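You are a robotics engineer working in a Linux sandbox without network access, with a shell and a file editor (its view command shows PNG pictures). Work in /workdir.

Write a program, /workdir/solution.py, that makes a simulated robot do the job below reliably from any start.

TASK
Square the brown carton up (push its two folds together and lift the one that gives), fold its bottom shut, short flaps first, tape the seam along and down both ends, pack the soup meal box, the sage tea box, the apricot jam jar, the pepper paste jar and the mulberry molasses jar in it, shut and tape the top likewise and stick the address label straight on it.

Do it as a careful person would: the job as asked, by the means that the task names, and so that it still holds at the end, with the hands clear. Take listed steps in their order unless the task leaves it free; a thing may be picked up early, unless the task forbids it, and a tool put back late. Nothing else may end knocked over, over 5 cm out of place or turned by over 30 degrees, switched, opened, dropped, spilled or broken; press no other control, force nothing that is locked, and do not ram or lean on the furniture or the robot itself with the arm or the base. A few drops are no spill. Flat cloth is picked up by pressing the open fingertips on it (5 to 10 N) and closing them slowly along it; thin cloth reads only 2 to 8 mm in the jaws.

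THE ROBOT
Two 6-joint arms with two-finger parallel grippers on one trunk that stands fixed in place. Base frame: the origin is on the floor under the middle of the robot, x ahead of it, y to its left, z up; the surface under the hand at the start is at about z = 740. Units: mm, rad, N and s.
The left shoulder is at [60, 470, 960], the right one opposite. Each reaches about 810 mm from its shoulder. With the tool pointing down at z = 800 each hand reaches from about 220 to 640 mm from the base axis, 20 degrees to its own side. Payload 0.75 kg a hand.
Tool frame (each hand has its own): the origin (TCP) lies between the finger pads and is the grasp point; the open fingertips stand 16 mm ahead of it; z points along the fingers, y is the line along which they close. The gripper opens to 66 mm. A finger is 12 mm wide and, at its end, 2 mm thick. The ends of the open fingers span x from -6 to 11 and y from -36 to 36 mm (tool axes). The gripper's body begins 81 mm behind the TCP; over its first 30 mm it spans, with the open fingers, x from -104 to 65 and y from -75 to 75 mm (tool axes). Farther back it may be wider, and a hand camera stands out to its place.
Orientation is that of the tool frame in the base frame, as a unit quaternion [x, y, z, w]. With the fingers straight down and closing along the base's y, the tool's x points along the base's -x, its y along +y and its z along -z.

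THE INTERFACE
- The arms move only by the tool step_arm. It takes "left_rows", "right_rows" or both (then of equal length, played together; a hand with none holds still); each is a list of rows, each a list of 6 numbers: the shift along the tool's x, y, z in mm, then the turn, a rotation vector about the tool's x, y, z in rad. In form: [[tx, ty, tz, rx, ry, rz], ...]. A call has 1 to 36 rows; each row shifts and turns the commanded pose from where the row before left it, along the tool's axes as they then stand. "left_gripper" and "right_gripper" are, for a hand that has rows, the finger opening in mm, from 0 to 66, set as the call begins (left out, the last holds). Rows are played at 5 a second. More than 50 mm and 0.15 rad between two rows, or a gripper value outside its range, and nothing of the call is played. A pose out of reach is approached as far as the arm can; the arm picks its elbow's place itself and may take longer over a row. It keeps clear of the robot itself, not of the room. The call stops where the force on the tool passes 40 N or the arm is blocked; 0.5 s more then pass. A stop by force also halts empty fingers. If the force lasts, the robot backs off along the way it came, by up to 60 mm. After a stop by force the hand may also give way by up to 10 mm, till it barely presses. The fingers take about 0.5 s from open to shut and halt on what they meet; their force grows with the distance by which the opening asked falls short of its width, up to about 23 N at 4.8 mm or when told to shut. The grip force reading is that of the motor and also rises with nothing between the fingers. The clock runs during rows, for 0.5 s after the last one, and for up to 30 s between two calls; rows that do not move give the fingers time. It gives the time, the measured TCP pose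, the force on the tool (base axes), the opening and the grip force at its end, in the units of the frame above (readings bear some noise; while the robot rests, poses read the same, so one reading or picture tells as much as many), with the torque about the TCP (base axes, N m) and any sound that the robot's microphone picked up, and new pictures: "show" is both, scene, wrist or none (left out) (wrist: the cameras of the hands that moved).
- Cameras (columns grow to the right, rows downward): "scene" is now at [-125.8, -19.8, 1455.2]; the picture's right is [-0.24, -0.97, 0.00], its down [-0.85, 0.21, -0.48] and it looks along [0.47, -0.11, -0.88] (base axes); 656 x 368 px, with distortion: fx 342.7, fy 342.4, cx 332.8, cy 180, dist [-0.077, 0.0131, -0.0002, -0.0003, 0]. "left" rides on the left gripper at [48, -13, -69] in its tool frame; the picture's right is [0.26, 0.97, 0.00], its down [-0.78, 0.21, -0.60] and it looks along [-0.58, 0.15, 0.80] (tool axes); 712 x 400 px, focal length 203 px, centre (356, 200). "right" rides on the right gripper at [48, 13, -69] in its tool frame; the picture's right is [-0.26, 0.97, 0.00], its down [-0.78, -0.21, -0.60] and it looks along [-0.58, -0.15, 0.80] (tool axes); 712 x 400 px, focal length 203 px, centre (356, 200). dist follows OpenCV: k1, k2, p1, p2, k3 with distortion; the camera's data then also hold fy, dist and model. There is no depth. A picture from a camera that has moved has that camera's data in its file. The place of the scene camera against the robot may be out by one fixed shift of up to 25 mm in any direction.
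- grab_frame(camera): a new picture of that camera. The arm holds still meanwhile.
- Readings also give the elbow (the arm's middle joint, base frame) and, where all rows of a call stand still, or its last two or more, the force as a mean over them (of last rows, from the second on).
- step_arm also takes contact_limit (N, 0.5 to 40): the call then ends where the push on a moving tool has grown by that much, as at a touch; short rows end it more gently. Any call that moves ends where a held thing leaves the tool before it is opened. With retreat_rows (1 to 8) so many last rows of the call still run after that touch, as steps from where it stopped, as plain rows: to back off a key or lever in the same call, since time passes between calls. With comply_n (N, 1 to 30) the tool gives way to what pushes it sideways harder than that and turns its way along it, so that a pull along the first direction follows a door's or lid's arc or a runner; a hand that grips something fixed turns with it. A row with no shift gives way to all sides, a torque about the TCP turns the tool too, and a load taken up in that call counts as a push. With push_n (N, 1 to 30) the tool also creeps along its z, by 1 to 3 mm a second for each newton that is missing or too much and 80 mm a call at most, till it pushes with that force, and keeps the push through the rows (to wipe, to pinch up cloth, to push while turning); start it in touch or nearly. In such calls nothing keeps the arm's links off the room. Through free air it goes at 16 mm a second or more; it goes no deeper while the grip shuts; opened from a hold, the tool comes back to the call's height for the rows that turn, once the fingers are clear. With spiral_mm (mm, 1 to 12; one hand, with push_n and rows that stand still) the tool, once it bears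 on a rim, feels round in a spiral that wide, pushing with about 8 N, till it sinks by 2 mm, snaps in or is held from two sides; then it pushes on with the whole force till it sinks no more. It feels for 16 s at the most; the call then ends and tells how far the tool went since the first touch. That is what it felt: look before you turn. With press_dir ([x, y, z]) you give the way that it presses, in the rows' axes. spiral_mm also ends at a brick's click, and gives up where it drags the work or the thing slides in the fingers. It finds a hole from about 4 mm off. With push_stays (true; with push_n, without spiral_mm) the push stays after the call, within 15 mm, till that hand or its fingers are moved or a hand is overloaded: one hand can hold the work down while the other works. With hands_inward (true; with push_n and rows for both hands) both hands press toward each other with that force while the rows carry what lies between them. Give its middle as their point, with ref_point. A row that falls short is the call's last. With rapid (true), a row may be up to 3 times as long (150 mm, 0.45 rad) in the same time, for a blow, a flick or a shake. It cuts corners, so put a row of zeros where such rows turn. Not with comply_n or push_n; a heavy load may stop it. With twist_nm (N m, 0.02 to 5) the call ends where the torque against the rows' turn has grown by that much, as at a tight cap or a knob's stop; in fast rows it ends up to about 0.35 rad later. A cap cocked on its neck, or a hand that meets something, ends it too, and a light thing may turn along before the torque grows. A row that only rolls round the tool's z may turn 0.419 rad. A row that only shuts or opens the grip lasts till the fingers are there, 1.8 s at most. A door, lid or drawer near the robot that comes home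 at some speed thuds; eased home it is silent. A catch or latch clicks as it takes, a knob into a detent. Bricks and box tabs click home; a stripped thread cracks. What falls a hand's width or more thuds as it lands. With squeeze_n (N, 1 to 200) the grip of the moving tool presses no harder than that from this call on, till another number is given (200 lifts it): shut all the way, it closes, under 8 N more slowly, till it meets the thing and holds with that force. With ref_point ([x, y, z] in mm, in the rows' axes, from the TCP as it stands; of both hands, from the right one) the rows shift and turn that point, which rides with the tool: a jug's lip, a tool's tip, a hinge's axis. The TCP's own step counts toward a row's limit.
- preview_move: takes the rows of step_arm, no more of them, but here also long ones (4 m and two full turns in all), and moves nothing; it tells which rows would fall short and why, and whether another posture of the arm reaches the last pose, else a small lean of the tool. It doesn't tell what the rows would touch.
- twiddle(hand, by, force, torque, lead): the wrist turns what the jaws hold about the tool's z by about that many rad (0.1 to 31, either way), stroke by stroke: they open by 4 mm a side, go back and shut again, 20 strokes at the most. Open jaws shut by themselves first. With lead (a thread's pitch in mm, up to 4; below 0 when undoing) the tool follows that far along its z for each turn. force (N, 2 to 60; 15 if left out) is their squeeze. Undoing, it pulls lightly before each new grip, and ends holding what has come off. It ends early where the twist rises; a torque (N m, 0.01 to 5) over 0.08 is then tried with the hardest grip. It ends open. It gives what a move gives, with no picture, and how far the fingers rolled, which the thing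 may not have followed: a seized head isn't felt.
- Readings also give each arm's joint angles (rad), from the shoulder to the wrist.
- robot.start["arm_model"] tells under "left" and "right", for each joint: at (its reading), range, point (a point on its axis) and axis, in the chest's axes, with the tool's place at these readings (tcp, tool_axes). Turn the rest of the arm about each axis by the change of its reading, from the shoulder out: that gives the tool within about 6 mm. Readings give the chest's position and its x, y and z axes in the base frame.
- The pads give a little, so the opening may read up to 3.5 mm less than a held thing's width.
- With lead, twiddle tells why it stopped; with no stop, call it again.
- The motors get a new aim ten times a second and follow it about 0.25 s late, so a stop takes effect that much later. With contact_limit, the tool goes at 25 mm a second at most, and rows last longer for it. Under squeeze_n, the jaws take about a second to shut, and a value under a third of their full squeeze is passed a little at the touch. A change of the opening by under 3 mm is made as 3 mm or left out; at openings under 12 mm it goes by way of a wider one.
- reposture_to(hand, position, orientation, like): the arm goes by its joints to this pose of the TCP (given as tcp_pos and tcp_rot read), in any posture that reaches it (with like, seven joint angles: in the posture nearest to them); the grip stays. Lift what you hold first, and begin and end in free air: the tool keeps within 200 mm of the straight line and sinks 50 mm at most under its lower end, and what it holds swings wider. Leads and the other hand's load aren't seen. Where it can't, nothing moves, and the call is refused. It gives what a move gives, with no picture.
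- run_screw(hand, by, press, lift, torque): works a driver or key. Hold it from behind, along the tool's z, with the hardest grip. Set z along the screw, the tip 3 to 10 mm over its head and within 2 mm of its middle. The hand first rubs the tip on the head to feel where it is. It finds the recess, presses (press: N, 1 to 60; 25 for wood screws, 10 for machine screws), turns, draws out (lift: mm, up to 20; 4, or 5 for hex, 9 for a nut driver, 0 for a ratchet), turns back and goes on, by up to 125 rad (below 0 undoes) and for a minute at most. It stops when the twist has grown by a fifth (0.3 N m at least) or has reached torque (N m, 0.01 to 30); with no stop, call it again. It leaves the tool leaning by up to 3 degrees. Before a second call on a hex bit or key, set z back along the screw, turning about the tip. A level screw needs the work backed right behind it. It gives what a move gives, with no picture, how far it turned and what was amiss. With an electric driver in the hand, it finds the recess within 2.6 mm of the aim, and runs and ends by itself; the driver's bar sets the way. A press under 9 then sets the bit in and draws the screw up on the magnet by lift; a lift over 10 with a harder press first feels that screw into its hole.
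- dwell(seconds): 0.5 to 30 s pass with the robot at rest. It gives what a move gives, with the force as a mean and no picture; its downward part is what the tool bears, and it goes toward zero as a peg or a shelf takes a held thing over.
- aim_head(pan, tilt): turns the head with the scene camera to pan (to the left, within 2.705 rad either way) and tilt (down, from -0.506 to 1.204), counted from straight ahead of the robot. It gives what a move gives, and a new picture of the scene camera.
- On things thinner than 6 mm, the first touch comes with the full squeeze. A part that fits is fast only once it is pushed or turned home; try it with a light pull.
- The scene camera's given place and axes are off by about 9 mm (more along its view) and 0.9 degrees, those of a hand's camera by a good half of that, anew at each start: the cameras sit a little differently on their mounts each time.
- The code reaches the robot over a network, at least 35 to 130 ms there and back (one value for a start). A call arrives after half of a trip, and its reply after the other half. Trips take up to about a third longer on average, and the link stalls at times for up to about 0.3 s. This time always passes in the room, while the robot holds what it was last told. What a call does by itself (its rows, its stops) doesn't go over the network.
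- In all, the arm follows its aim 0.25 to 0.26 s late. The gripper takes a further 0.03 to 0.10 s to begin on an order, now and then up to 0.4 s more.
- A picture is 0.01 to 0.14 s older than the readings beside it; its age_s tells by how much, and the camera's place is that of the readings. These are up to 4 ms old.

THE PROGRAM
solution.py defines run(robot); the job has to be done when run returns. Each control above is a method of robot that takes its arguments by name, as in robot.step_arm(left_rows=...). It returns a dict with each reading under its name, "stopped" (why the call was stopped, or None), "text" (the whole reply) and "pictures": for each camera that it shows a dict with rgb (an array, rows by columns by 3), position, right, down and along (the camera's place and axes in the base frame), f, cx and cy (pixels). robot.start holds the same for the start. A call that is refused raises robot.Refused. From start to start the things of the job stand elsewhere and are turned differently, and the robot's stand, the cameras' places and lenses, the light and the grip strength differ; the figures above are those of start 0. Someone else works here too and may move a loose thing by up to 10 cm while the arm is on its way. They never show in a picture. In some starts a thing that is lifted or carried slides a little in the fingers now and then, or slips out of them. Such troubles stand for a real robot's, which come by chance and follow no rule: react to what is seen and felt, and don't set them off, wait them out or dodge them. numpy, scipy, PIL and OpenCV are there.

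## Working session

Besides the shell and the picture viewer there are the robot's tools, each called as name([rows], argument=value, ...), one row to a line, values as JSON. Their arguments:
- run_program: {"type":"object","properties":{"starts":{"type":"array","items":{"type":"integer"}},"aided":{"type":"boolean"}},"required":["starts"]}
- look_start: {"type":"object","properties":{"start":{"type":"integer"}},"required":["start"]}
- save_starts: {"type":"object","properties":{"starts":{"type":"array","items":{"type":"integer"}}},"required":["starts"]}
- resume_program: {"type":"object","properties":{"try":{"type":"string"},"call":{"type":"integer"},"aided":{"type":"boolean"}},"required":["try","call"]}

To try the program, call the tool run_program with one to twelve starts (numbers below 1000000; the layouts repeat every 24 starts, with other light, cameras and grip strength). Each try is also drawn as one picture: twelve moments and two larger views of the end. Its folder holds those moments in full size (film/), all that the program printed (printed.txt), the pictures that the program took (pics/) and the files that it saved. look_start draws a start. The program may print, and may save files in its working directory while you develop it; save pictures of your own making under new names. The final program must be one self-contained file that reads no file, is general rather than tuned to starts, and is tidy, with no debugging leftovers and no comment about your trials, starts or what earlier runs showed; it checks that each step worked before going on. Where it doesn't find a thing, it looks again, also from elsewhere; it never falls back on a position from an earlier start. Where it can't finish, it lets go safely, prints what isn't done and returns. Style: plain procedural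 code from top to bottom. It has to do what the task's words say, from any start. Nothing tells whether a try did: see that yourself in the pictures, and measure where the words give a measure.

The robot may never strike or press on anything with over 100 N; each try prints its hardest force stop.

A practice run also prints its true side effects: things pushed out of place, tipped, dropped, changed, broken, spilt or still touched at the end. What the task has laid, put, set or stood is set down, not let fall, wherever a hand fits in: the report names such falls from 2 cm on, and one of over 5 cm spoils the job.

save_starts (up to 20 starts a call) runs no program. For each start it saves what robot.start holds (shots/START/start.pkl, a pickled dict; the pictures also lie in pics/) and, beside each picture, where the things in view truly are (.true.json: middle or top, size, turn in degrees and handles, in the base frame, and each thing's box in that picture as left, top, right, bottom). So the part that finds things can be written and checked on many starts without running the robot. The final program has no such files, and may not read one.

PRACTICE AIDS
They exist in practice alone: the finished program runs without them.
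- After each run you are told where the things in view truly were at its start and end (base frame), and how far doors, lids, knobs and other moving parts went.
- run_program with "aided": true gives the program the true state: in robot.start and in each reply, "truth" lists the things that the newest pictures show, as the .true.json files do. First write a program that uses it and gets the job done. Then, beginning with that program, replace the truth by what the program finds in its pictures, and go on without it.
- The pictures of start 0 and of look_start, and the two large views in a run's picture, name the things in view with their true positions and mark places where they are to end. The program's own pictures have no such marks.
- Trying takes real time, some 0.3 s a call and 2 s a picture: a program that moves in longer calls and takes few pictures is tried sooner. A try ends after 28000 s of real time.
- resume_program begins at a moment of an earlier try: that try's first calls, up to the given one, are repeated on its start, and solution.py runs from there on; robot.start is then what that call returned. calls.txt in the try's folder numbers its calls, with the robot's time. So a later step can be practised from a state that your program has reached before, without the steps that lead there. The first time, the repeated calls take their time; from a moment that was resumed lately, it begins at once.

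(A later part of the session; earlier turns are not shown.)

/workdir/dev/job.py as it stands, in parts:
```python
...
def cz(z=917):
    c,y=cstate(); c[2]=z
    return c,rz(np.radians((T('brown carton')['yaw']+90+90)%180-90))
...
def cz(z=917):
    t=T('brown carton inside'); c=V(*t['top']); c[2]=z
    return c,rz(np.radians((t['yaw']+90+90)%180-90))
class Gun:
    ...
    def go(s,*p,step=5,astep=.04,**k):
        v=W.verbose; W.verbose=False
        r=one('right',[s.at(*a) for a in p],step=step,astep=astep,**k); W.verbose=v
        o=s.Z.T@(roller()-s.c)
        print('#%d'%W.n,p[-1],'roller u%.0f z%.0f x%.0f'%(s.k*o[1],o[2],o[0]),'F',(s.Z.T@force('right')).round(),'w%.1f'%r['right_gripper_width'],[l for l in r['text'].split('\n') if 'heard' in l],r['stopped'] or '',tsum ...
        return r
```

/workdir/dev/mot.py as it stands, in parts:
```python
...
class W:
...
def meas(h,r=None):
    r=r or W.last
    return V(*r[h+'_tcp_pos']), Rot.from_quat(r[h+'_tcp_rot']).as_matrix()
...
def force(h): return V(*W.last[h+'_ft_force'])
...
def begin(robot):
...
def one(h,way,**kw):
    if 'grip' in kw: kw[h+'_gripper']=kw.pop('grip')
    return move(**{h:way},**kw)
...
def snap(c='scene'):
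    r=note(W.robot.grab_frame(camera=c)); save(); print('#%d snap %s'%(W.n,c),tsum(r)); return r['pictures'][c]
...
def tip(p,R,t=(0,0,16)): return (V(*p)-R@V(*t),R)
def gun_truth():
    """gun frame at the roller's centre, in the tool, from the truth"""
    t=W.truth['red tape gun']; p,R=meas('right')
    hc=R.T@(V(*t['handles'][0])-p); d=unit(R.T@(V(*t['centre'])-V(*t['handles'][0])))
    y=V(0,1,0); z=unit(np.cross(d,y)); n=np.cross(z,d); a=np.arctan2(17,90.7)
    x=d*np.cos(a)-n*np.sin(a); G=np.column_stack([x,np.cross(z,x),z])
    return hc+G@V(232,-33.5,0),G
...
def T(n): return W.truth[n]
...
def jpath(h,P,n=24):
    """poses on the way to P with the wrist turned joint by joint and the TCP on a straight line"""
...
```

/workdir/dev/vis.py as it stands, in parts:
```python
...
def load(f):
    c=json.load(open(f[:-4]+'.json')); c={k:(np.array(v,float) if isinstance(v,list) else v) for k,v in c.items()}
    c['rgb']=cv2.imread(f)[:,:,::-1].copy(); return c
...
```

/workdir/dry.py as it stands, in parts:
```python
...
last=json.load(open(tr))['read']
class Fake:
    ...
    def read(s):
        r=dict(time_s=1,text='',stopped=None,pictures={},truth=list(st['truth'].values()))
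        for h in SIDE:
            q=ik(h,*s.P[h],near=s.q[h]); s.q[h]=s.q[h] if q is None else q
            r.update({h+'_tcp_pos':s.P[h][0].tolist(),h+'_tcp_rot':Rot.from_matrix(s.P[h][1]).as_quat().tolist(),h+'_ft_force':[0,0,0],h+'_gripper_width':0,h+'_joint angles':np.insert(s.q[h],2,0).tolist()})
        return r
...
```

resume_program(try="047_start0", call=116, aided=true)

```text
start 0: the program ran to its end; ended at 324 s after 17 calls; force stops 0; side effects: pc carton front bottom is still touched; pc gun is still touched; picture: runs/054_start0/film.png
truly, at the start (base frame, mm): brown carton middle [395.0, -225.0, 742.0], turned -90.0 degrees; soup meal box middle [424.0, 32.0, 754.0], turned -46.0 degrees; brown carton inside top [350.0, -225.0, 818.0], turned -90.0 degrees; sage tea box middle [385.0, 181.0, 753.0], turned 118.0 degrees; apricot jam jar middle [268.0, 204.0, 770.0], turned 156.0 degrees; pepper paste jar middle [531.0, 94.0, 770.0], turned 77.0 degrees; mulberry molasses jar middle [290.0, 120.0, 770.0], turned -90.0 degrees; address label middle [520.0, -15.0, 815.0], turned -90.0 degrees; brown carton left bottom flap middle [310.0, -190.0, 748.0], turned to 0.0 degrees (shut 90.0, open 0.0); brown carton left wall middle [395.0, -190.0, 748.0], turned to 2.0 degrees (shut 90.0, open 0.0); brown carton front bottom flap middle [306.0, -225.0, 742.0], turned to 0.0 degrees (shut 90.0, open 0.0); brown carton left top flap middle [480.0, -190.0, 748.0], turned to 0.0 degrees (shut 90.0, open 0.0); brown carton front top flap middle [484.0, -225.0, 742.0], turned to 0.0 degrees (shut 90.0, open 0.0); label feeder middle [546.0, -15.0, 777.0], turned -90.0 degrees; brown carton back bottom flap middle [306.0, -375.0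, 751.0], turned to 0.0 degrees (shut 90.0, open 0.0); brown carton back wall middle [395.0, -375.0, 751.0], turned to 178.0 degrees (shut 90.0, open 0.0)
truly, at the end (base frame, mm): brown carton middle [254.0, -144.0, 866.0], turned -105.0 degrees; soup meal box middle [447.0, 15.0, 754.0], turned -43.0 degrees; brown carton inside top [328.0, -165.0, 911.0], turned -105.0 degrees; sage tea box middle [385.0, 181.0, 753.0], turned 118.0 degrees; apricot jam jar middle [268.0, 204.0, 770.0], turned 156.0 degrees; pepper paste jar middle [531.0, 94.0, 770.0], turned 77.0 degrees; mulberry molasses jar middle [291.0, 307.0, 770.0], turned -91.0 degrees; address label middle [520.0, -15.0, 815.0], turned -90.0 degrees; brown carton front bottom flap middle [291.0, -154.0, 917.0], turned to 90.0 degrees (shut 90.0, open 0.0); brown carton right bottom flap middle [308.0, -236.0, 913.0], turned to 89.7 degrees (shut 90.0, open 0.0); brown carton back bottom flap middle [372.0, -177.0, 940.0], turned to 53.2 degrees (shut 90.0, open 0.0); brown carton left bottom flap middle [347.0, -94.0, 913.0], turned to 89.7 degrees (shut 90.0, open 0.0); red tape gun middle [354.0, -31.0, 1062.0], turned 75.0 degrees; brown carton back wall middle [402.0, -186.0, 866.0], turned to 90.3 degrees (shut 90.0, open 0.0); brown carton front top flap middle [255.0, -144.0, 778.0], turned to 1.7 degrees (shut 90.0, open 0.0); brown carton right top flap middle [298.0, -272.0, 781.0], turned to 0.7 degrees (shut 90.0, open 0.0)
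truly, parts that move: brown carton left bottom flap turns from 90 (shut) to 0 (open) degrees: 0 at the start, 0 to 89.7 on the way, 89.7 at the end; brown carton left wall turns from 90 (shut) to 0 (open) degrees: 2 at the start, 2 to 89.7 on the way, 89.7 at the end; brown carton front bottom flap turns from 90 (shut) to 0 (open) degrees: 0 at the start, 0 to 90 on the way, 90 at the end; brown carton left top flap turns from 90 (shut) to 0 (open) degrees: 0 at the start, -1.2 to 0 on the way, -1.2 at the end; brown carton front top flap turns from 90 (shut) to 0 (open) degrees: 0 at the start, -0.2 to 1.7 on the way, 1.7 at the end; brown carton back bottom flap turns from 90 (shut) to 0 (open) degrees: 0 at the start, 0 to 60.5 on the way, 53.2 at the end; brown carton back wall turns from 90 (shut) to 0 (open) degrees: 178 at the start, 90.1 to 178 on the way, 90.3 at the end; brown carton right bottom flap turns from 90 (shut) to 0 (open) degrees: 87.8 at the start, 87.3 to 89.7 on the way, 89.7 at the end
resumed from /workdir/runs/047_start0/st/0054.pkl
#55  l [ 339 -146  982] e[  2   3 -19] [2 0 1] F[ 0  2 -4] w30 
#56  l [ 289 -147  989] e[ 3  3 -4] [0 0 0] F[-2  9 -2] w50 
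#57  l [ 291 -153  949] e[ 3 -3 16] [-1 -1  0] F[ 1 -2  5] w50 C[254, -144, 866] y-105 t90 backB=52 backwall=90 frontB=73 frontT=1 gun[419, -310, 1126] y-3 t73 leftT=-1 rightB=88
#58  l [ 287 -158  933] e[  5 -10  39] [-5 -2  0] F[ 0 -5 15] w50 C[254, -144, 866] y-105 t90 backB=52 backwall=90 frontB=90 frontT=1 gun[418, -310, 1127] y-3 t73 leftB=89 rightB=89
#59  r [ 380 -376 1222] e[ 0  4 -8] [-1  1  0] F[4 2 0] w22 
#60  r [ 395 -378 1171] e[-5  2 -9] [-1  1  0] F[ -4  -2 -10] w22 C[254, -144, 866] y-105 t90 backB=52 backwall=90 frontB=90 frontT=1 gun[404, -360, 1072] y-176 t93 leftB=89 rightB=89
[136.8 -29.7 195. ] [[ 62.7  -0.7 -77.9]
 [  1.1 100.    0. ]
 [ 77.9  -0.9  62.7]]
#61 (-148, -45, 12) roller u-138 z-58 x-3 F [ -0. -10.  -9.] w22.0 []  C[254, -144, 866] y-105 t90
[141.  -30.7 193.8]
#62 (-130, -45, 10) roller u-125 z-61 x-3 F [ 1.  8. -1.] w22.0 []  C[254, -144, 866] y-105 t90
#63 (-122, -45, 10) roller u-119 z-65 x-5 F [ 2. 14. -1.] w22.0 []  C[254, -144, 866] y-105 t90
#64 (-115, -45, 10) roller u-114 z-65 x-5 F [ 1. 14. -1.] w22.0 []  C[254, -144, 866] y-105 t90
#65 (-108, -45, 10) roller u-108 z-64 x-6 F [ 2. 14. -1.] w22.0 []  C[254, -144, 866] y-105 t90
#66 (-100, -45, 10) roller u-104 z-64 x-7 F [ 1. 15. -1.] w22.3 []  C[254, -144, 866] y-105 t90
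#67 (-105, -30, 12) roller u-104 z-51 x-7 F [ 1.  9. -4.] w22.3 []  
#68 (-105, -15, 12) roller u-102 z-33 x-8 F [ 0. -0. -9.] w22.3 []  
#69 (-105, 0, 12) roller u-102 z-12 x-7 F [-0. -7. -9.] w22.3 []  
#70 (-105, 10, 12) roller u-103 z-2 x-7 F [ -2.  -8. -10.] w22.3 []  
#71 snap scene C[254, -144, 866] y-105 t90 backB=53 backwall=90 frontB=90 frontT=1 gun[354, -31, 1062] y75 t90 leftB=89 leftwall=89 rightB=89
```

```bash
cd /workdir; ./m 054 2 1 062s 066s 071s 061r; python3 - <<'E'
import json,glob,sys
sys.path.insert(0,'/workdir/dev')
from job import *
d=glob.glob('/workdir/runs/054*')[0]
for n in (61,62,63,64,65,66,71):
    t=json.load(open(d+'/im/%03d.true'%n)); W.last=t['read']
    for x in t['truth']: W.truth[x['name']]=x
    c,Z=cz(); o,G=gun_truth(); p,R=meas('right')
    print(n,o,Z.T@(p+R@o-c),(Z.T@R@G)[:,0]*100,T('red tape gun')['handles'],W.last['right_ft_torque'],W.last['right_gripper_width'])
E
```

```text
61 [141.  -30.7 193.8] [ -6.7 137.3 -60.3] [ -0.7  16.9 -98.6] [[357.0, -36.0, 1091.0]] [-0.08, 0.1, 0.01] 22.0
62 [140.7 -30.6 193.6] [ -6.9 124.  -62.4] [ -0.9  13.4 -99.1] [[356.0, -41.0, 1089.0]] [-0.02, 0.11, 0.01] 22.0
63 [141.3 -25.8 193.3] [ -9.3 122.9 -66.4] [ -1.3  15.3 -98.8] [[353.0, -46.0, 1085.0]] [0.28, -0.04, -0.04] 22.0
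64 [140.9 -20.8 194.8] [ -8.8 123.5 -66.3] [ -0.8  17.8 -98.4] [[351.0, -51.0, 1085.0]] [0.41, -0.04, 0.0] 22.0
65 [142.8 -15.  194.9] [-10.7 123.4 -66. ] [ -1.4  20.  -98. ] [[349.0, -56.0, 1085.0]] [0.48, -0.03, -0.01] 22.0
66 [142.1  -8.8 196.2] [-10.7 126.2 -65.4] [ -1.1  23.4 -97.2] [[347.0, -62.0, 1085.0]] [0.5, -0.09, -0.07] 22.3
71 [141.5 -10.5 196.5] [-10.2 123.7  -2.6] [ -0.6  26.3 -96.5] [[344.0, -71.0, 1147.0]] [0.35, -0.13, -0.02] 22.3
```

View /workdir/tmp/m.png

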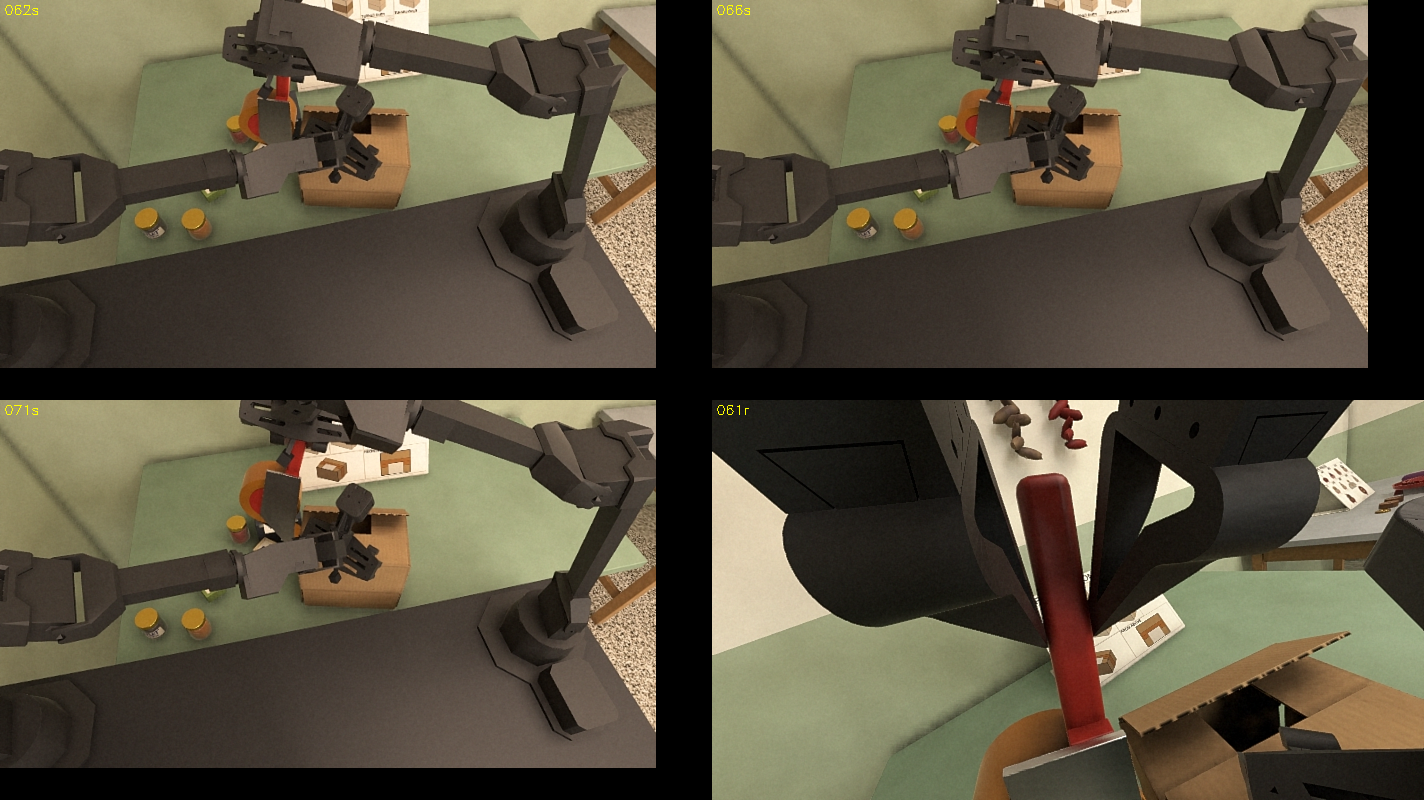

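```bash
cd /workdir; python3 - <<'E'
s=open('dev/job.py').read()
s=s.replace("""'F',(s.Z.T@force('right')).round(),""","""'F',(s.Z.T@force('right')).round(),'T%.2f'%(s.Z.T@W.last['right_ft_torque'])[0],s.true() if r['pictures'] else '',""")
s+='''    def true(s):
        if not any(t['name']=='red tape gun' for t in W.last['truth']): return ''
        o,G=gun_truth(); p,R=meas('right'); o=s.Z.T@(p+R@o-s.c); a=(s.Z.T@R@G)[:,0]
        return 'TRUE u%.0f z%.0f x%.0f lean%.0f side%.0f'%(s.k*o[1],o[2],o[0],np.degrees(np.arctan2(-s.k*a[1],-a[2])),np.degrees(a[0]))
'''
open('dev/job.py','w').write(s)
s=open('dry.py').read()
s=s.replace("h+'_ft_force':[0,0,0],","h+'_ft_force':[0,0,0],h+'_ft_torque':[0,0,0],")
open('dry.py','w').write(s)
E
cat > solution.py <<'E'
import sys; sys.path.insert(0,'/workdir/dev')
from job import *
def run(robot):
    begin(robot); W.nogun=False
    g=Gun(True)
    for u in (-125,-115,-108,-100,-92,-84,-76): g.go((u,-45,-6),show='scene')
    for z in (-35,-20,-5): g.go((-85,z,-6),show='scene')
E
python3 dry.py 049 64
```

```text
dry run ok
```

resume_program(try="049_start0", call=126, aided=true)

```text
start 0: the program ran to its end; ended at 338 s after 10 calls; force stops 0; side effects: pc carton back bottom is still touched; pc carton front bottom is still touched; pc gun is still touched; picture: runs/055_start0/film.png
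truly, at the start (base frame, mm): brown carton middle [395.0, -225.0, 742.0], turned -90.0 degrees; soup meal box middle [424.0, 32.0, 754.0], turned -46.0 degrees; brown carton inside top [350.0, -225.0, 818.0], turned -90.0 degrees; sage tea box middle [385.0, 181.0, 753.0], turned 118.0 degrees; apricot jam jar middle [268.0, 204.0, 770.0], turned 156.0 degrees; pepper paste jar middle [531.0, 94.0, 770.0], turned 77.0 degrees; mulberry molasses jar middle [290.0, 120.0, 770.0], turned -90.0 degrees; address label middle [520.0, -15.0, 815.0], turned -90.0 degrees; brown carton left bottom flap middle [310.0, -190.0, 748.0], turned to 0.0 degrees (shut 90.0, open 0.0); brown carton left wall middle [395.0, -190.0, 748.0], turned to 2.0 degrees (shut 90.0, open 0.0); brown carton front bottom flap middle [306.0, -225.0, 742.0], turned to 0.0 degrees (shut 90.0, open 0.0); brown carton left top flap middle [480.0, -190.0, 748.0], turned to 0.0 degrees (shut 90.0, open 0.0); brown carton front top flap middle [484.0, -225.0, 742.0], turned to 0.0 degrees (shut 90.0, open 0.0); label feeder middle [546.0, -15.0, 777.0], turned -90.0 degrees; brown carton back bottom flap middle [306.0, -375.0, 751.0], turned to 0.0 degrees (shut 90.0, open 0.0); brown carton back wall middle [395.0, -375.0, 751.0], turned to 178.0 degrees (shut 90.0, open 0.0)
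truly, at the end (base frame, mm): brown carton middle [249.0, -143.0, 865.0], turned -106.0 degrees; soup meal box middle [447.0, 15.0, 754.0], turned -43.0 degrees; brown carton inside top [323.0, -165.0, 910.0], turned -106.0 degrees; sage tea box middle [385.0, 181.0, 753.0], turned 118.0 degrees; apricot jam jar middle [268.0, 204.0, 770.0], turned 156.0 degrees; pepper paste jar middle [531.0, 94.0, 770.0], turned 77.0 degrees; mulberry molasses jar middle [291.0, 307.0, 770.0], turned -91.0 degrees; address label middle [520.0, -15.0, 815.0], turned -90.0 degrees; brown carton back bottom flap middle [360.0, -176.0, 916.0], turned to 90.3 degrees (shut 90.0, open 0.0); brown carton left bottom flap middle [343.0, -94.0, 912.0], turned to 90.0 degrees (shut 90.0, open 0.0); brown carton front bottom flap middle [286.0, -154.0, 917.0], turned to 87.9 degrees (shut 90.0, open 0.0); brown carton back wall middle [397.0, -187.0, 866.0], turned to 90.4 degrees (shut 90.0, open 0.0); brown carton right bottom flap middle [302.0, -236.0, 912.0], turned to 90.0 degrees (shut 90.0, open 0.0); brown carton left wall middle [354.0, -58.0, 866.0], turned to 89.6 degrees (shut 90.0, open 0.0); red tape gun middle [274.0, -328.0, 1036.0], turned -79.0 degrees; brown carton right wall middle [292.0, -273.0, 866.0], turned to 89.6 degrees (shut 90.0, open 0.0)
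truly, parts that move: brown carton left bottom flap turns from 90 (shut) to 0 (open) degrees: 0 at the start, 0 to 90 on the way, 90 at the end; brown carton left wall turns from 90 (shut) to 0 (open) degrees: 2 at the start, 2 to 89.6 on the way, 89.6 at the end; brown carton front bottom flap turns from 90 (shut) to 0 (open) degrees: 0 at the start, 0 to 87.9 on the way, 87.9 at the end; brown carton left top flap turns from 90 (shut) to 0 (open) degrees: 0 at the start, 0 to 0 on the way, 0 at the end; brown carton front top flap turns from 90 (shut) to 0 (open) degrees: 0 at the start, 0 to 0 on the way, 0 at the end; brown carton back bottom flap turns from 90 (shut) to 0 (open) degrees: 0 at the start, 0 to 90.3 on the way, 90.3 at the end; brown carton back wall turns from 90 (shut) to 0 (open) degrees: 178 at the start, 90.4 to 178 on the way, 90.4 at the end; brown carton right bottom flap turns from 90 (shut) to 0 (open) degrees: 89.7 at the start, 89.7 to 90 on the way, 90 at the end
resumed from /workdir/runs/049_start0/st/0064.pkl
#65 (-125, -45, -6) roller u-129 z-50 x-0 F [ 2.  4. -0.] T-0.07 TRUE u-129 z-51 x-3 lean-5 side-0 w22.0 []  C[249, -143, 865] y-106 t89
#66 (-115, -45, -6) roller u-126 z-54 x-2 F [-1. -5. -7.] T-0.21 TRUE u-126 z-55 x-4 lean-4 side-0 w22.0 []  C[249, -143, 865] y-106 t89
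#67 (-108, -45, -6) roller u-124 z-54 x-1 F [-1. -6. -8.] T-0.41 TRUE u-124 z-55 x-2 lean-4 side0 w22.0 []  C[249, -143, 865] y-106 t89
#68 (-100, -45, -6) roller u-117 z-55 x-2 F [-2. -7. -8.] T-0.56 TRUE u-125 z-59 x-2 lean-2 side0 w22.0 []  C[249, -143, 865] y-106 t89
#69 (-92, -45, -6) roller u-110 z-54 x-3 F [-2. -7. -8.] T-0.55 TRUE u-125 z-59 x0 lean0 side1 w22.3 []  C[249, -143, 865] y-106 t89
#70 (-84, -45, -6) roller u-103 z-56 x-2 F [-3. -7. -8.] T-0.74 TRUE u-126 z-62 x2 lean2 side1 w22.7 []  C[249, -143, 865] y-106 t89
#71 (-76, -45, -6) roller u-101 z-58 x0 F [ -2. -11.  -8.] T-1.11 TRUE u-124 z-64 x3 lean3 side1 w23.0 []  C[249, -143, 865] y-106 t89
#72 (-85, -35, -6) roller u-101 z-50 x-2 F [-0. -2. -8.] T-0.41 TRUE u-123 z-56 x-0 lean3 side1 w23.0 []  C[249, -143, 865] y-106 t89
#73 (-85, -20, -6) roller u-101 z-33 x-2 F [-1. -5. -9.] T-0.53 TRUE u-124 z-38 x0 lean2 side1 w23.0 []  C[249, -143, 865] y-106 t89
#74 (-85, -5, -6) roller u-101 z-16 x-2 F [ -3.  -6. -10.] T-0.50 TRUE u-126 z-22 x-1 lean3 side1 w23.0 []  C[249, -143, 865] y-106 t89
```

```bash
cd /workdir; cat > solution.py <<'E'
import sys; sys.path.insert(0,'/workdir/dev')
from job import *
def run(robot):
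    begin(robot); W.nogun=False
    g=Gun(False)
    g.go((-145,-40,10),(-145,50,20),(60,60,50),(85,40,82),step=20,astep=.07,show='scene')
    for z in (25,18,12,5,-5,-15): g.go((85,z,82),show='scene')
    g.go((100,-10,82),show='scene')
    g.go((100,40,75),(160,30,60),(160,-40,60),step=15,astep=.07,show='scene')
    R=g.Z@ori(-80,62); P=tip(g.c+g.Z@V(0,114+85,-75),R)
    one('left',jpath('left',P),show='wrist')
    g.go((55,-45,60),step=8,show='scene')
    for u in (48,42,36,30,24,18): g.go((u,-45,60),show='scene')
    snap('left')
E
python3 dry.py 053 134; tail -1 runs/053*/calls.txt
```

```text
  File "/workdir/solution.py", line 9, in run
RuntimeError: reach right 0.02 [[-1.29, 0.45, 1.86, 0.77, 2.08, -1.06], [-1.28, 0.29, 1.84, 0.8, 2.13, -0.96], [-1.28, 0.18, 1.71, 0.8, 2.17, -0.86], [-1.29, 0.17, 1.66, 0.72, 2.12, -0.9]]

196 448.2 s grab_frame
```

```bash
cd /workdir; sed -i 's/g.go((100,40,75),(160,30,60),(160,-40,60)/g.go((100,35,82),(100,30,52),(155,25,52),(155,-40,52)/; s/-45,60)/-45,55)/g' solution.py; python3 dry.py 053 134
```

```text
dry run ok
```

resume_program(try="053_start0", call=196, aided=true)

```text
start 0: the program ran to its end; ended at 482 s after 18 calls; force stops 0; side effects: pc carton left is still touched; pc gun is still touched; picture: runs/056_start0/film.png
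truly, at the start (base frame, mm): brown carton middle [395.0, -225.0, 742.0], turned -90.0 degrees; soup meal box middle [424.0, 32.0, 754.0], turned -46.0 degrees; brown carton inside top [350.0, -225.0, 818.0], turned -90.0 degrees; sage tea box middle [385.0, 181.0, 753.0], turned 118.0 degrees; apricot jam jar middle [268.0, 204.0, 770.0], turned 156.0 degrees; pepper paste jar middle [531.0, 94.0, 770.0], turned 77.0 degrees; mulberry molasses jar middle [290.0, 120.0, 770.0], turned -90.0 degrees; address label middle [520.0, -15.0, 815.0], turned -90.0 degrees; brown carton left bottom flap middle [310.0, -190.0, 748.0], turned to 0.0 degrees (shut 90.0, open 0.0); brown carton left wall middle [395.0, -190.0, 748.0], turned to 2.0 degrees (shut 90.0, open 0.0); brown carton front bottom flap middle [306.0, -225.0, 742.0], turned to 0.0 degrees (shut 90.0, open 0.0); brown carton left top flap middle [480.0, -190.0, 748.0], turned to 0.0 degrees (shut 90.0, open 0.0); brown carton front top flap middle [484.0, -225.0, 742.0], turned to 0.0 degrees (shut 90.0, open 0.0); label feeder middle [546.0, -15.0, 777.0], turned -90.0 degrees; brown carton back bottom flap middle [306.0, -375.0, 751.0], turned to 0.0 degrees (shut 90.0, open 0.0); brown carton back wall middle [395.0, -375.0, 751.0], turned to 178.0 degrees (shut 90.0, open 0.0)
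truly, at the end (base frame, mm): brown carton middle [224.0, -264.0, 866.0], turned -93.0 degrees; soup meal box middle [447.0, 15.0, 754.0], turned -43.0 degrees; brown carton inside top [301.0, -268.0, 911.0], turned -93.0 degrees; sage tea box middle [385.0, 181.0, 753.0], turned 118.0 degrees; apricot jam jar middle [268.0, 204.0, 770.0], turned 156.0 degrees; pepper paste jar middle [531.0, 94.0, 770.0], turned 77.0 degrees; mulberry molasses jar middle [291.0, 307.0, 770.0], turned -91.0 degrees; address label middle [520.0, -15.0, 815.0], turned -90.0 degrees; brown carton left wall middle [306.0, -156.0, 866.0], turned to 89.6 degrees (shut 90.0, open 0.0); brown carton left top flap middle [306.0, -156.0, 782.0], turned to -1.1 degrees (shut 90.0, open 0.0); brown carton left bottom flap middle [304.0, -195.0, 913.0], turned to 89.7 degrees (shut 90.0, open 0.0); red tape gun middle [281.0, -463.0, 972.0], turned 83.0 degrees; brown carton back wall middle [378.0, -272.0, 866.0], turned to 90.4 degrees (shut 90.0, open 0.0); brown carton back bottom flap middle [340.0, -270.0, 917.0], turned to 90.0 degrees (shut 90.0, open 0.0); brown carton front bottom flap middle [263.0, -266.0, 917.0], turned to 90.0 degrees (shut 90.0, open 0.0); brown carton back top flap middle [377.0, -272.0, 778.0], turned to 1.1 degrees (shut 90.0, open 0.0)
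truly, parts that move: brown carton left bottom flap turns from 90 (shut) to 0 (open) degrees: 0 at the start, 0 to 89.9 on the way, 89.7 at the end; brown carton left wall turns from 90 (shut) to 0 (open) degrees: 2 at the start, 2 to 89.6 on the way, 89.6 at the end; brown carton front bottom flap turns from 90 (shut) to 0 (open) degrees: 0 at the start, 0 to 90.2 on the way, 90 at the end; brown carton left top flap turns from 90 (shut) to 0 (open) degrees: 0 at the start, -1.1 to 0 on the way, -1.1 at the end; brown carton front top flap turns from 90 (shut) to 0 (open) degrees: 0 at the start, 0 to 1.3 on the way, 1.2 at the end; brown carton back bottom flap turns from 90 (shut) to 0 (open) degrees: 0 at the start, 0 to 90.2 on the way, 90 at the end; brown carton back wall turns from 90 (shut) to 0 (open) degrees: 178 at the start, 90.4 to 178 on the way, 90.4 at the end; brown carton right bottom flap turns from 90 (shut) to 0 (open) degrees: 89.9 at the start, 89.8 to 89.9 on the way, 89.8 at the end
resumed from /workdir/runs/053_start0/st/0134.pkl
#135 (85, 40, 82) roller u82 z33 x-4 F [-1.  5. -4.] T-0.64 TRUE u87 z14 x-5 lean78 side-0 w22.3 []  C[222, -334, 866] y-97 t90
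#136 (85, 25, 82) roller u83 z24 x-3 F [-0.  2.  0.] T0.14 TRUE u84 z13 x-5 lean81 side-1 w22.0 []  C[222, -334, 866] y-97 t90
#137 (85, 18, 82) roller u84 z20 x-1 F [ 1. -1.  2.] T0.48 TRUE u86 z12 x-3 lean82 side-0 w22.0 []  C[222, -334, 866] y-97 t90
#138 (85, 12, 82) roller u85 z13 x-0 F [ 1. -1.  3.] T0.51 TRUE u85 z13 x-3 lean84 side-0 w22.0 ['heard: rip']  C[222, -334, 866] y-97 t90
#139 (85, 5, 82) roller u85 z8 x0 F [ 0. -0.  2.] T0.60 TRUE u83 z12 x-4 lean85 side-1 w22.0 []  C[222, -334, 866] y-97 t90
#140 (85, -5, 82) roller u84 z-3 x0 F [ 0. -2.  2.] T0.60 TRUE u81 z13 x-3 lean88 side-0 w22.7 []  C[222, -334, 866] y-97 t90
#141 (85, -15, 82) roller u83 z-8 x1 F [ 1. -2.  5.] T1.27 TRUE u80 z10 x-4 lean89 side-1 w23.0 []  C[222, -334, 866] y-97 t90
#142 (100, -10, 82) roller u94 z-8 x0 F [-1.  7.  1.] T0.40 TRUE u90 z12 x-6 lean89 side-1 w23.0 []  C[222, -334, 866] y-97 t90
#143 (155, -40, 52) roller u156 z-43 x-1 F [ 1. -1. -2.] T-0.37 TRUE u165 z-53 x-4 lean50 side-1 w22.0 []  C[222, -334, 866] y-97 t90
#144  l [ 316 -133  852] e[-5 -1  3] [0 0 0] F[-4  6  4] w66 C[222, -334, 866] y-97 t90 backB=90 backwall=90 frontB=90 frontT=1 gun[266, -580, 992] y84 t91 leftB=89 leftT=-1 leftwall=89
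#145 (55, -45, 55) roller u60 z-51 x-4 F [ 2. -6. -4.] T-0.51 TRUE u74 z-67 x-6 lean51 side-1 w22.3 []  C[228, -280, 866] y-97 t90
#146 (48, -45, 55) roller u53 z-51 x-4 F [ 2. -5. -4.] T-0.51 TRUE u67 z-67 x-5 lean51 side-0 w22.3 []  C[229, -273, 866] y-97 t90
#147 (42, -45, 55) roller u47 z-51 x-2 F [ 2. -6. -4.] T-0.48 TRUE u61 z-67 x-3 lean51 side-0 w22.3 []  C[230, -267, 866] y-97 t90
#148 (36, -45, 55) roller u41 z-52 x-3 F [ 1. -6. -4.] T-0.55 TRUE u59 z-71 x-5 lean50 side-1 w22.3 []  C[230, -265, 866] y-97 t90
#149 (30, -45, 55) roller u37 z-52 x-3 F [ 1. -6. -4.] T-0.55 TRUE u60 z-75 x-5 lean48 side-0 w22.7 []  C[230, -265, 866] y-97 t90
#150 (24, -45, 55) roller u33 z-54 x-2 F [ 2. -7. -4.] T-0.81 TRUE u58 z-77 x-3 lean47 side0 w23.0 []  C[229, -264, 866] y-96 t90
#151 (18, -45, 55) roller u30 z-55 x-0 F [ 1. -9. -3.] T-1.13 TRUE u54 z-77 x-0 lean47 side1 w23.0 []  C[224, -264, 866] y-93 t90
#152 snap left C[224, -264, 866] y-93 t90 backB=90 backT=1 backwall=90 frontB=90 gun[281, -463, 972] y83 t92 leftB=89 leftT=-1 leftwall=89
```

```bash
cd /workdir; cat > solution.py <<'E'
import sys; sys.path.insert(0,'/workdir/dev')
from job import *
def run(robot):
    begin(robot); W.nogun=False
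    g=Gun(True)
    g.go((-135,-28,-8))
    for u in (-115,-100,-90,-82,-76,-70,-64,-58,-52): g.go((u,-28,-8),show='scene')
    for z in (-18,-8,2,12): g.go((-55,z,-8),show='scene')
    snap('right')
E
python3 dry.py 049 64
```

```text
dry run ok
```

resume_program(try="049_start0", call=126, aided=true)

```text
start 0: the program ran to its end; ended at 343 s after 15 calls; force stops 0; side effects: pc carton back bottom is still touched; pc carton front bottom is still touched; pc gun is still touched; picture: runs/057_start0/film.png
truly, at the start (base frame, mm): brown carton middle [395.0, -225.0, 742.0], turned -90.0 degrees; soup meal box middle [424.0, 32.0, 754.0], turned -46.0 degrees; brown carton inside top [350.0, -225.0, 818.0], turned -90.0 degrees; sage tea box middle [385.0, 181.0, 753.0], turned 118.0 degrees; apricot jam jar middle [268.0, 204.0, 770.0], turned 156.0 degrees; pepper paste jar middle [531.0, 94.0, 770.0], turned 77.0 degrees; mulberry molasses jar middle [290.0, 120.0, 770.0], turned -90.0 degrees; address label middle [520.0, -15.0, 815.0], turned -90.0 degrees; brown carton left bottom flap middle [310.0, -190.0, 748.0], turned to 0.0 degrees (shut 90.0, open 0.0); brown carton left wall middle [395.0, -190.0, 748.0], turned to 2.0 degrees (shut 90.0, open 0.0); brown carton front bottom flap middle [306.0, -225.0, 742.0], turned to 0.0 degrees (shut 90.0, open 0.0); brown carton left top flap middle [480.0, -190.0, 748.0], turned to 0.0 degrees (shut 90.0, open 0.0); brown carton front top flap middle [484.0, -225.0, 742.0], turned to 0.0 degrees (shut 90.0, open 0.0); label feeder middle [546.0, -15.0, 777.0], turned -90.0 degrees; brown carton back bottom flap middle [306.0, -375.0, 751.0], turned to 0.0 degrees (shut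 90.0, open 0.0); brown carton back wall middle [395.0, -375.0, 751.0], turned to 178.0 degrees (shut 90.0, open 0.0)
truly, at the end (base frame, mm): brown carton middle [249.0, -143.0, 865.0], turned -106.0 degrees; soup meal box middle [447.0, 15.0, 754.0], turned -43.0 degrees; brown carton inside top [323.0, -164.0, 910.0], turned -106.0 degrees; sage tea box middle [385.0, 181.0, 753.0], turned 118.0 degrees; apricot jam jar middle [268.0, 204.0, 770.0], turned 156.0 degrees; pepper paste jar middle [531.0, 94.0, 770.0], turned 77.0 degrees; mulberry molasses jar middle [291.0, 307.0, 770.0], turned -91.0 degrees; address label middle [520.0, -15.0, 815.0], turned -90.0 degrees; brown carton back bottom flap middle [360.0, -176.0, 916.0], turned to 90.3 degrees (shut 90.0, open 0.0); brown carton left bottom flap middle [343.0, -94.0, 912.0], turned to 90.0 degrees (shut 90.0, open 0.0); brown carton front bottom flap middle [286.0, -154.0, 917.0], turned to 87.9 degrees (shut 90.0, open 0.0); brown carton back wall middle [397.0, -186.0, 866.0], turned to 90.3 degrees (shut 90.0, open 0.0); brown carton right bottom flap middle [302.0, -235.0, 912.0], turned to 90.0 degrees (shut 90.0, open 0.0); brown carton left wall middle [354.0, -57.0, 866.0], turned to 89.7 degrees (shut 90.0, open 0.0); red tape gun middle [281.0, -320.0, 1049.0], turned -95.0 degrees; brown carton right wall middle [292.0, -272.0, 866.0], turned to 89.7 degrees (shut 90.0, open 0.0)
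truly, parts that move: brown carton left bottom flap turns from 90 (shut) to 0 (open) degrees: 0 at the start, 0 to 90 on the way, 90 at the end; brown carton left wall turns from 90 (shut) to 0 (open) degrees: 2 at the start, 2 to 89.7 on the way, 89.7 at the end; brown carton front bottom flap turns from 90 (shut) to 0 (open) degrees: 0 at the start, 0 to 87.9 on the way, 87.9 at the end; brown carton left top flap turns from 90 (shut) to 0 (open) degrees: 0 at the start, 0 to 0 on the way, 0 at the end; brown carton front top flap turns from 90 (shut) to 0 (open) degrees: 0 at the start, 0 to 0 on the way, 0 at the end; brown carton back bottom flap turns from 90 (shut) to 0 (open) degrees: 0 at the start, 0 to 90.3 on the way, 90.3 at the end; brown carton back wall turns from 90 (shut) to 0 (open) degrees: 178 at the start, 90.3 to 178 on the way, 90.3 at the end; brown carton right bottom flap turns from 90 (shut) to 0 (open) degrees: 89.7 at the start, 89.7 to 90 on the way, 90 at the end
resumed from /workdir/runs/049_start0/st/0064.pkl
#65 (-135, -28, -8) roller u-139 z-32 x0 F [2. 3. 0.] T-0.09  w22.0 []  
#66 (-115, -28, -8) roller u-126 z-37 x-3 F [-1. -5. -8.] T-0.22 TRUE u-125 z-37 x-5 lean-7 side-0 w22.0 []  C[249, -143, 865] y-106 t89
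#67 (-100, -28, -8) roller u-117 z-39 x-3 F [-1. -6. -8.] T-0.58 TRUE u-125 z-42 x-3 lean-4 side0 w22.0 []  C[249, -143, 865] y-106 t89
#68 (-90, -28, -8) roller u-108 z-39 x-2 F [-2. -7. -8.] T-0.71 TRUE u-124 z-45 x-0 lean-1 side1 w22.7 []  C[249, -143, 865] y-106 t89
#69 (-82, -28, -8) roller u-101 z-39 x-2 F [-2. -8. -8.] T-0.81 TRUE u-124 z-46 x2 lean0 side1 w23.0 ['heard: rip']  C[249, -143, 865] y-106 t89
#70 (-76, -28, -8) roller u-101 z-42 x-0 F [ -2. -11.  -8.] T-1.24 TRUE u-126 z-49 x3 lean2 side1 w23.0 []  C[249, -143, 865] y-106 t89
#71 (-70, -28, -8) roller u-99 z-43 x3 F [ -3. -12.  -9.] T-1.49 TRUE u-124 z-50 x6 lean2 side1 w23.4 []  C[249, -143, 865] y-106 t89
#72 (-64, -28, -8) roller u-94 z-44 x4 F [ -2. -13.  -8.] T-1.58 TRUE u-124 z-51 x6 lean4 side1 w24.5 []  C[249, -143, 865] y-106 t89
#73 (-58, -28, -8) roller u-89 z-44 x5 F [ -2. -13.  -8.] T-1.55 TRUE u-125 z-51 x7 lean5 side1 w25.9 []  C[249, -143, 865] y-106 t89
#74 (-52, -28, -8) roller u-84 z-43 x5 F [ -1. -13.  -8.] T-1.60 TRUE u-126 z-52 x7 lean6 side1 w27.0 []  C[249, -143, 865] y-106 t89
#75 (-55, -18, -8) roller u-83 z-35 x5 F [ -1. -10. -10.] T-1.37 TRUE u-123 z-44 x8 lean6 side2 w27.4 []  C[249, -143, 865] y-106 t89
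#76 (-55, -8, -8) roller u-83 z-24 x5 F [ -1. -11. -10.] T-1.48 TRUE u-124 z-33 x6 lean6 side1 w27.4 ['heard: rip']  C[249, -143, 865] y-106 t89
#77 (-55, 2, -8) roller u-83 z-13 x4 F [ -2. -11. -11.] T-1.47 TRUE u-124 z-22 x6 lean6 side1 w27.4 []  C[249, -143, 865] y-106 t89
#78 (-55, 12, -8) roller u-82 z-3 x5 F [ -2. -12. -11.] T-1.46 TRUE u-124 z-11 x6 lean6 side1 w27.4 ['heard: rip']  C[249, -143, 865] y-106 t89
#79 snap right C[249, -143, 865] y-106 t89 backB=90 backwall=90 frontB=87 gun[281, -320, 1049] y-95 t91 leftB=90 leftwall=89 rightB=90 rightwall=89
```

```bash
cd /workdir; cat > solution.py <<'E'
import sys; sys.path.insert(0,'/workdir/dev')
from job import *
def run(robot):
    begin(robot); W.nogun=False
    one('right',(V(380,-380,1230),ori(0,40)),step=25,astep=.04,hold=3)
    one('right',(V(400,-380,1180),ori(0,20)),step=25,astep=.04,show='both')
    W.memo['gun']=gun_truth(); print(W.memo['gun'][0],W.memo['gun'][1]*100)
    g=Gun(False)
    g.go((100,110,30,40),(-80,90,35,40),(-145,60,36,20),(-145,10,28),(-140,-33,16),step=25,astep=.06,show='both')
    for u,l in ((-110,8),(-90,4),(-78,2),(-68,2),(-60,2)): g.go((u,-30,l),show='scene')
    for z in (-15,0,12): g.go((-60,z,3),show='scene')
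E
python3 dry.py 054 58; cat runs/054*/calls.txt | sed -n '117,122p'
```

```text
dry run ok
117 296.7 s step_arm
118 298.5 s step_arm
119 300.7 s step_arm
120 302.5 s step_arm
121 305.8 s step_arm
122 308.4 s step_arm
```

```bash
cd /workdir; ls; cat solution.py; wc -l dev/*.py
```

```text
dev
dry.py
m
mont.py
pics
runs
shots
solution.py
start0
tmp
z
import sys; sys.path.insert(0,'/workdir/dev')
from job import *
def run(robot):
    begin(robot); W.nogun=False
    one('right',(V(380,-380,1230),ori(0,40)),step=25,astep=.04,hold=3)
    one('right',(V(400,-380,1180),ori(0,20)),step=25,astep=.04,show='both')
    W.memo['gun']=gun_truth(); print(W.memo['gun'][0],W.memo['gun'][1]*100)
    g=Gun(False)
    g.go((100,110,30,40),(-80,90,35,40),(-145,60,36,20),(-145,10,28),(-140,-33,16),step=25,astep=.06,show='both')
    for u,l in ((-110,8),(-90,4),(-78,2),(-68,2),(-60,2)): g.go((u,-30,l),show='scene')
    for z in (-15,0,12): g.go((-60,z,3),show='scene')
   93 dev/job.py
   41 dev/kin.py
   25 dev/lay.py
  162 dev/mot.py
   21 dev/survey0.py
   33 dev/vis.py
  375 total
```

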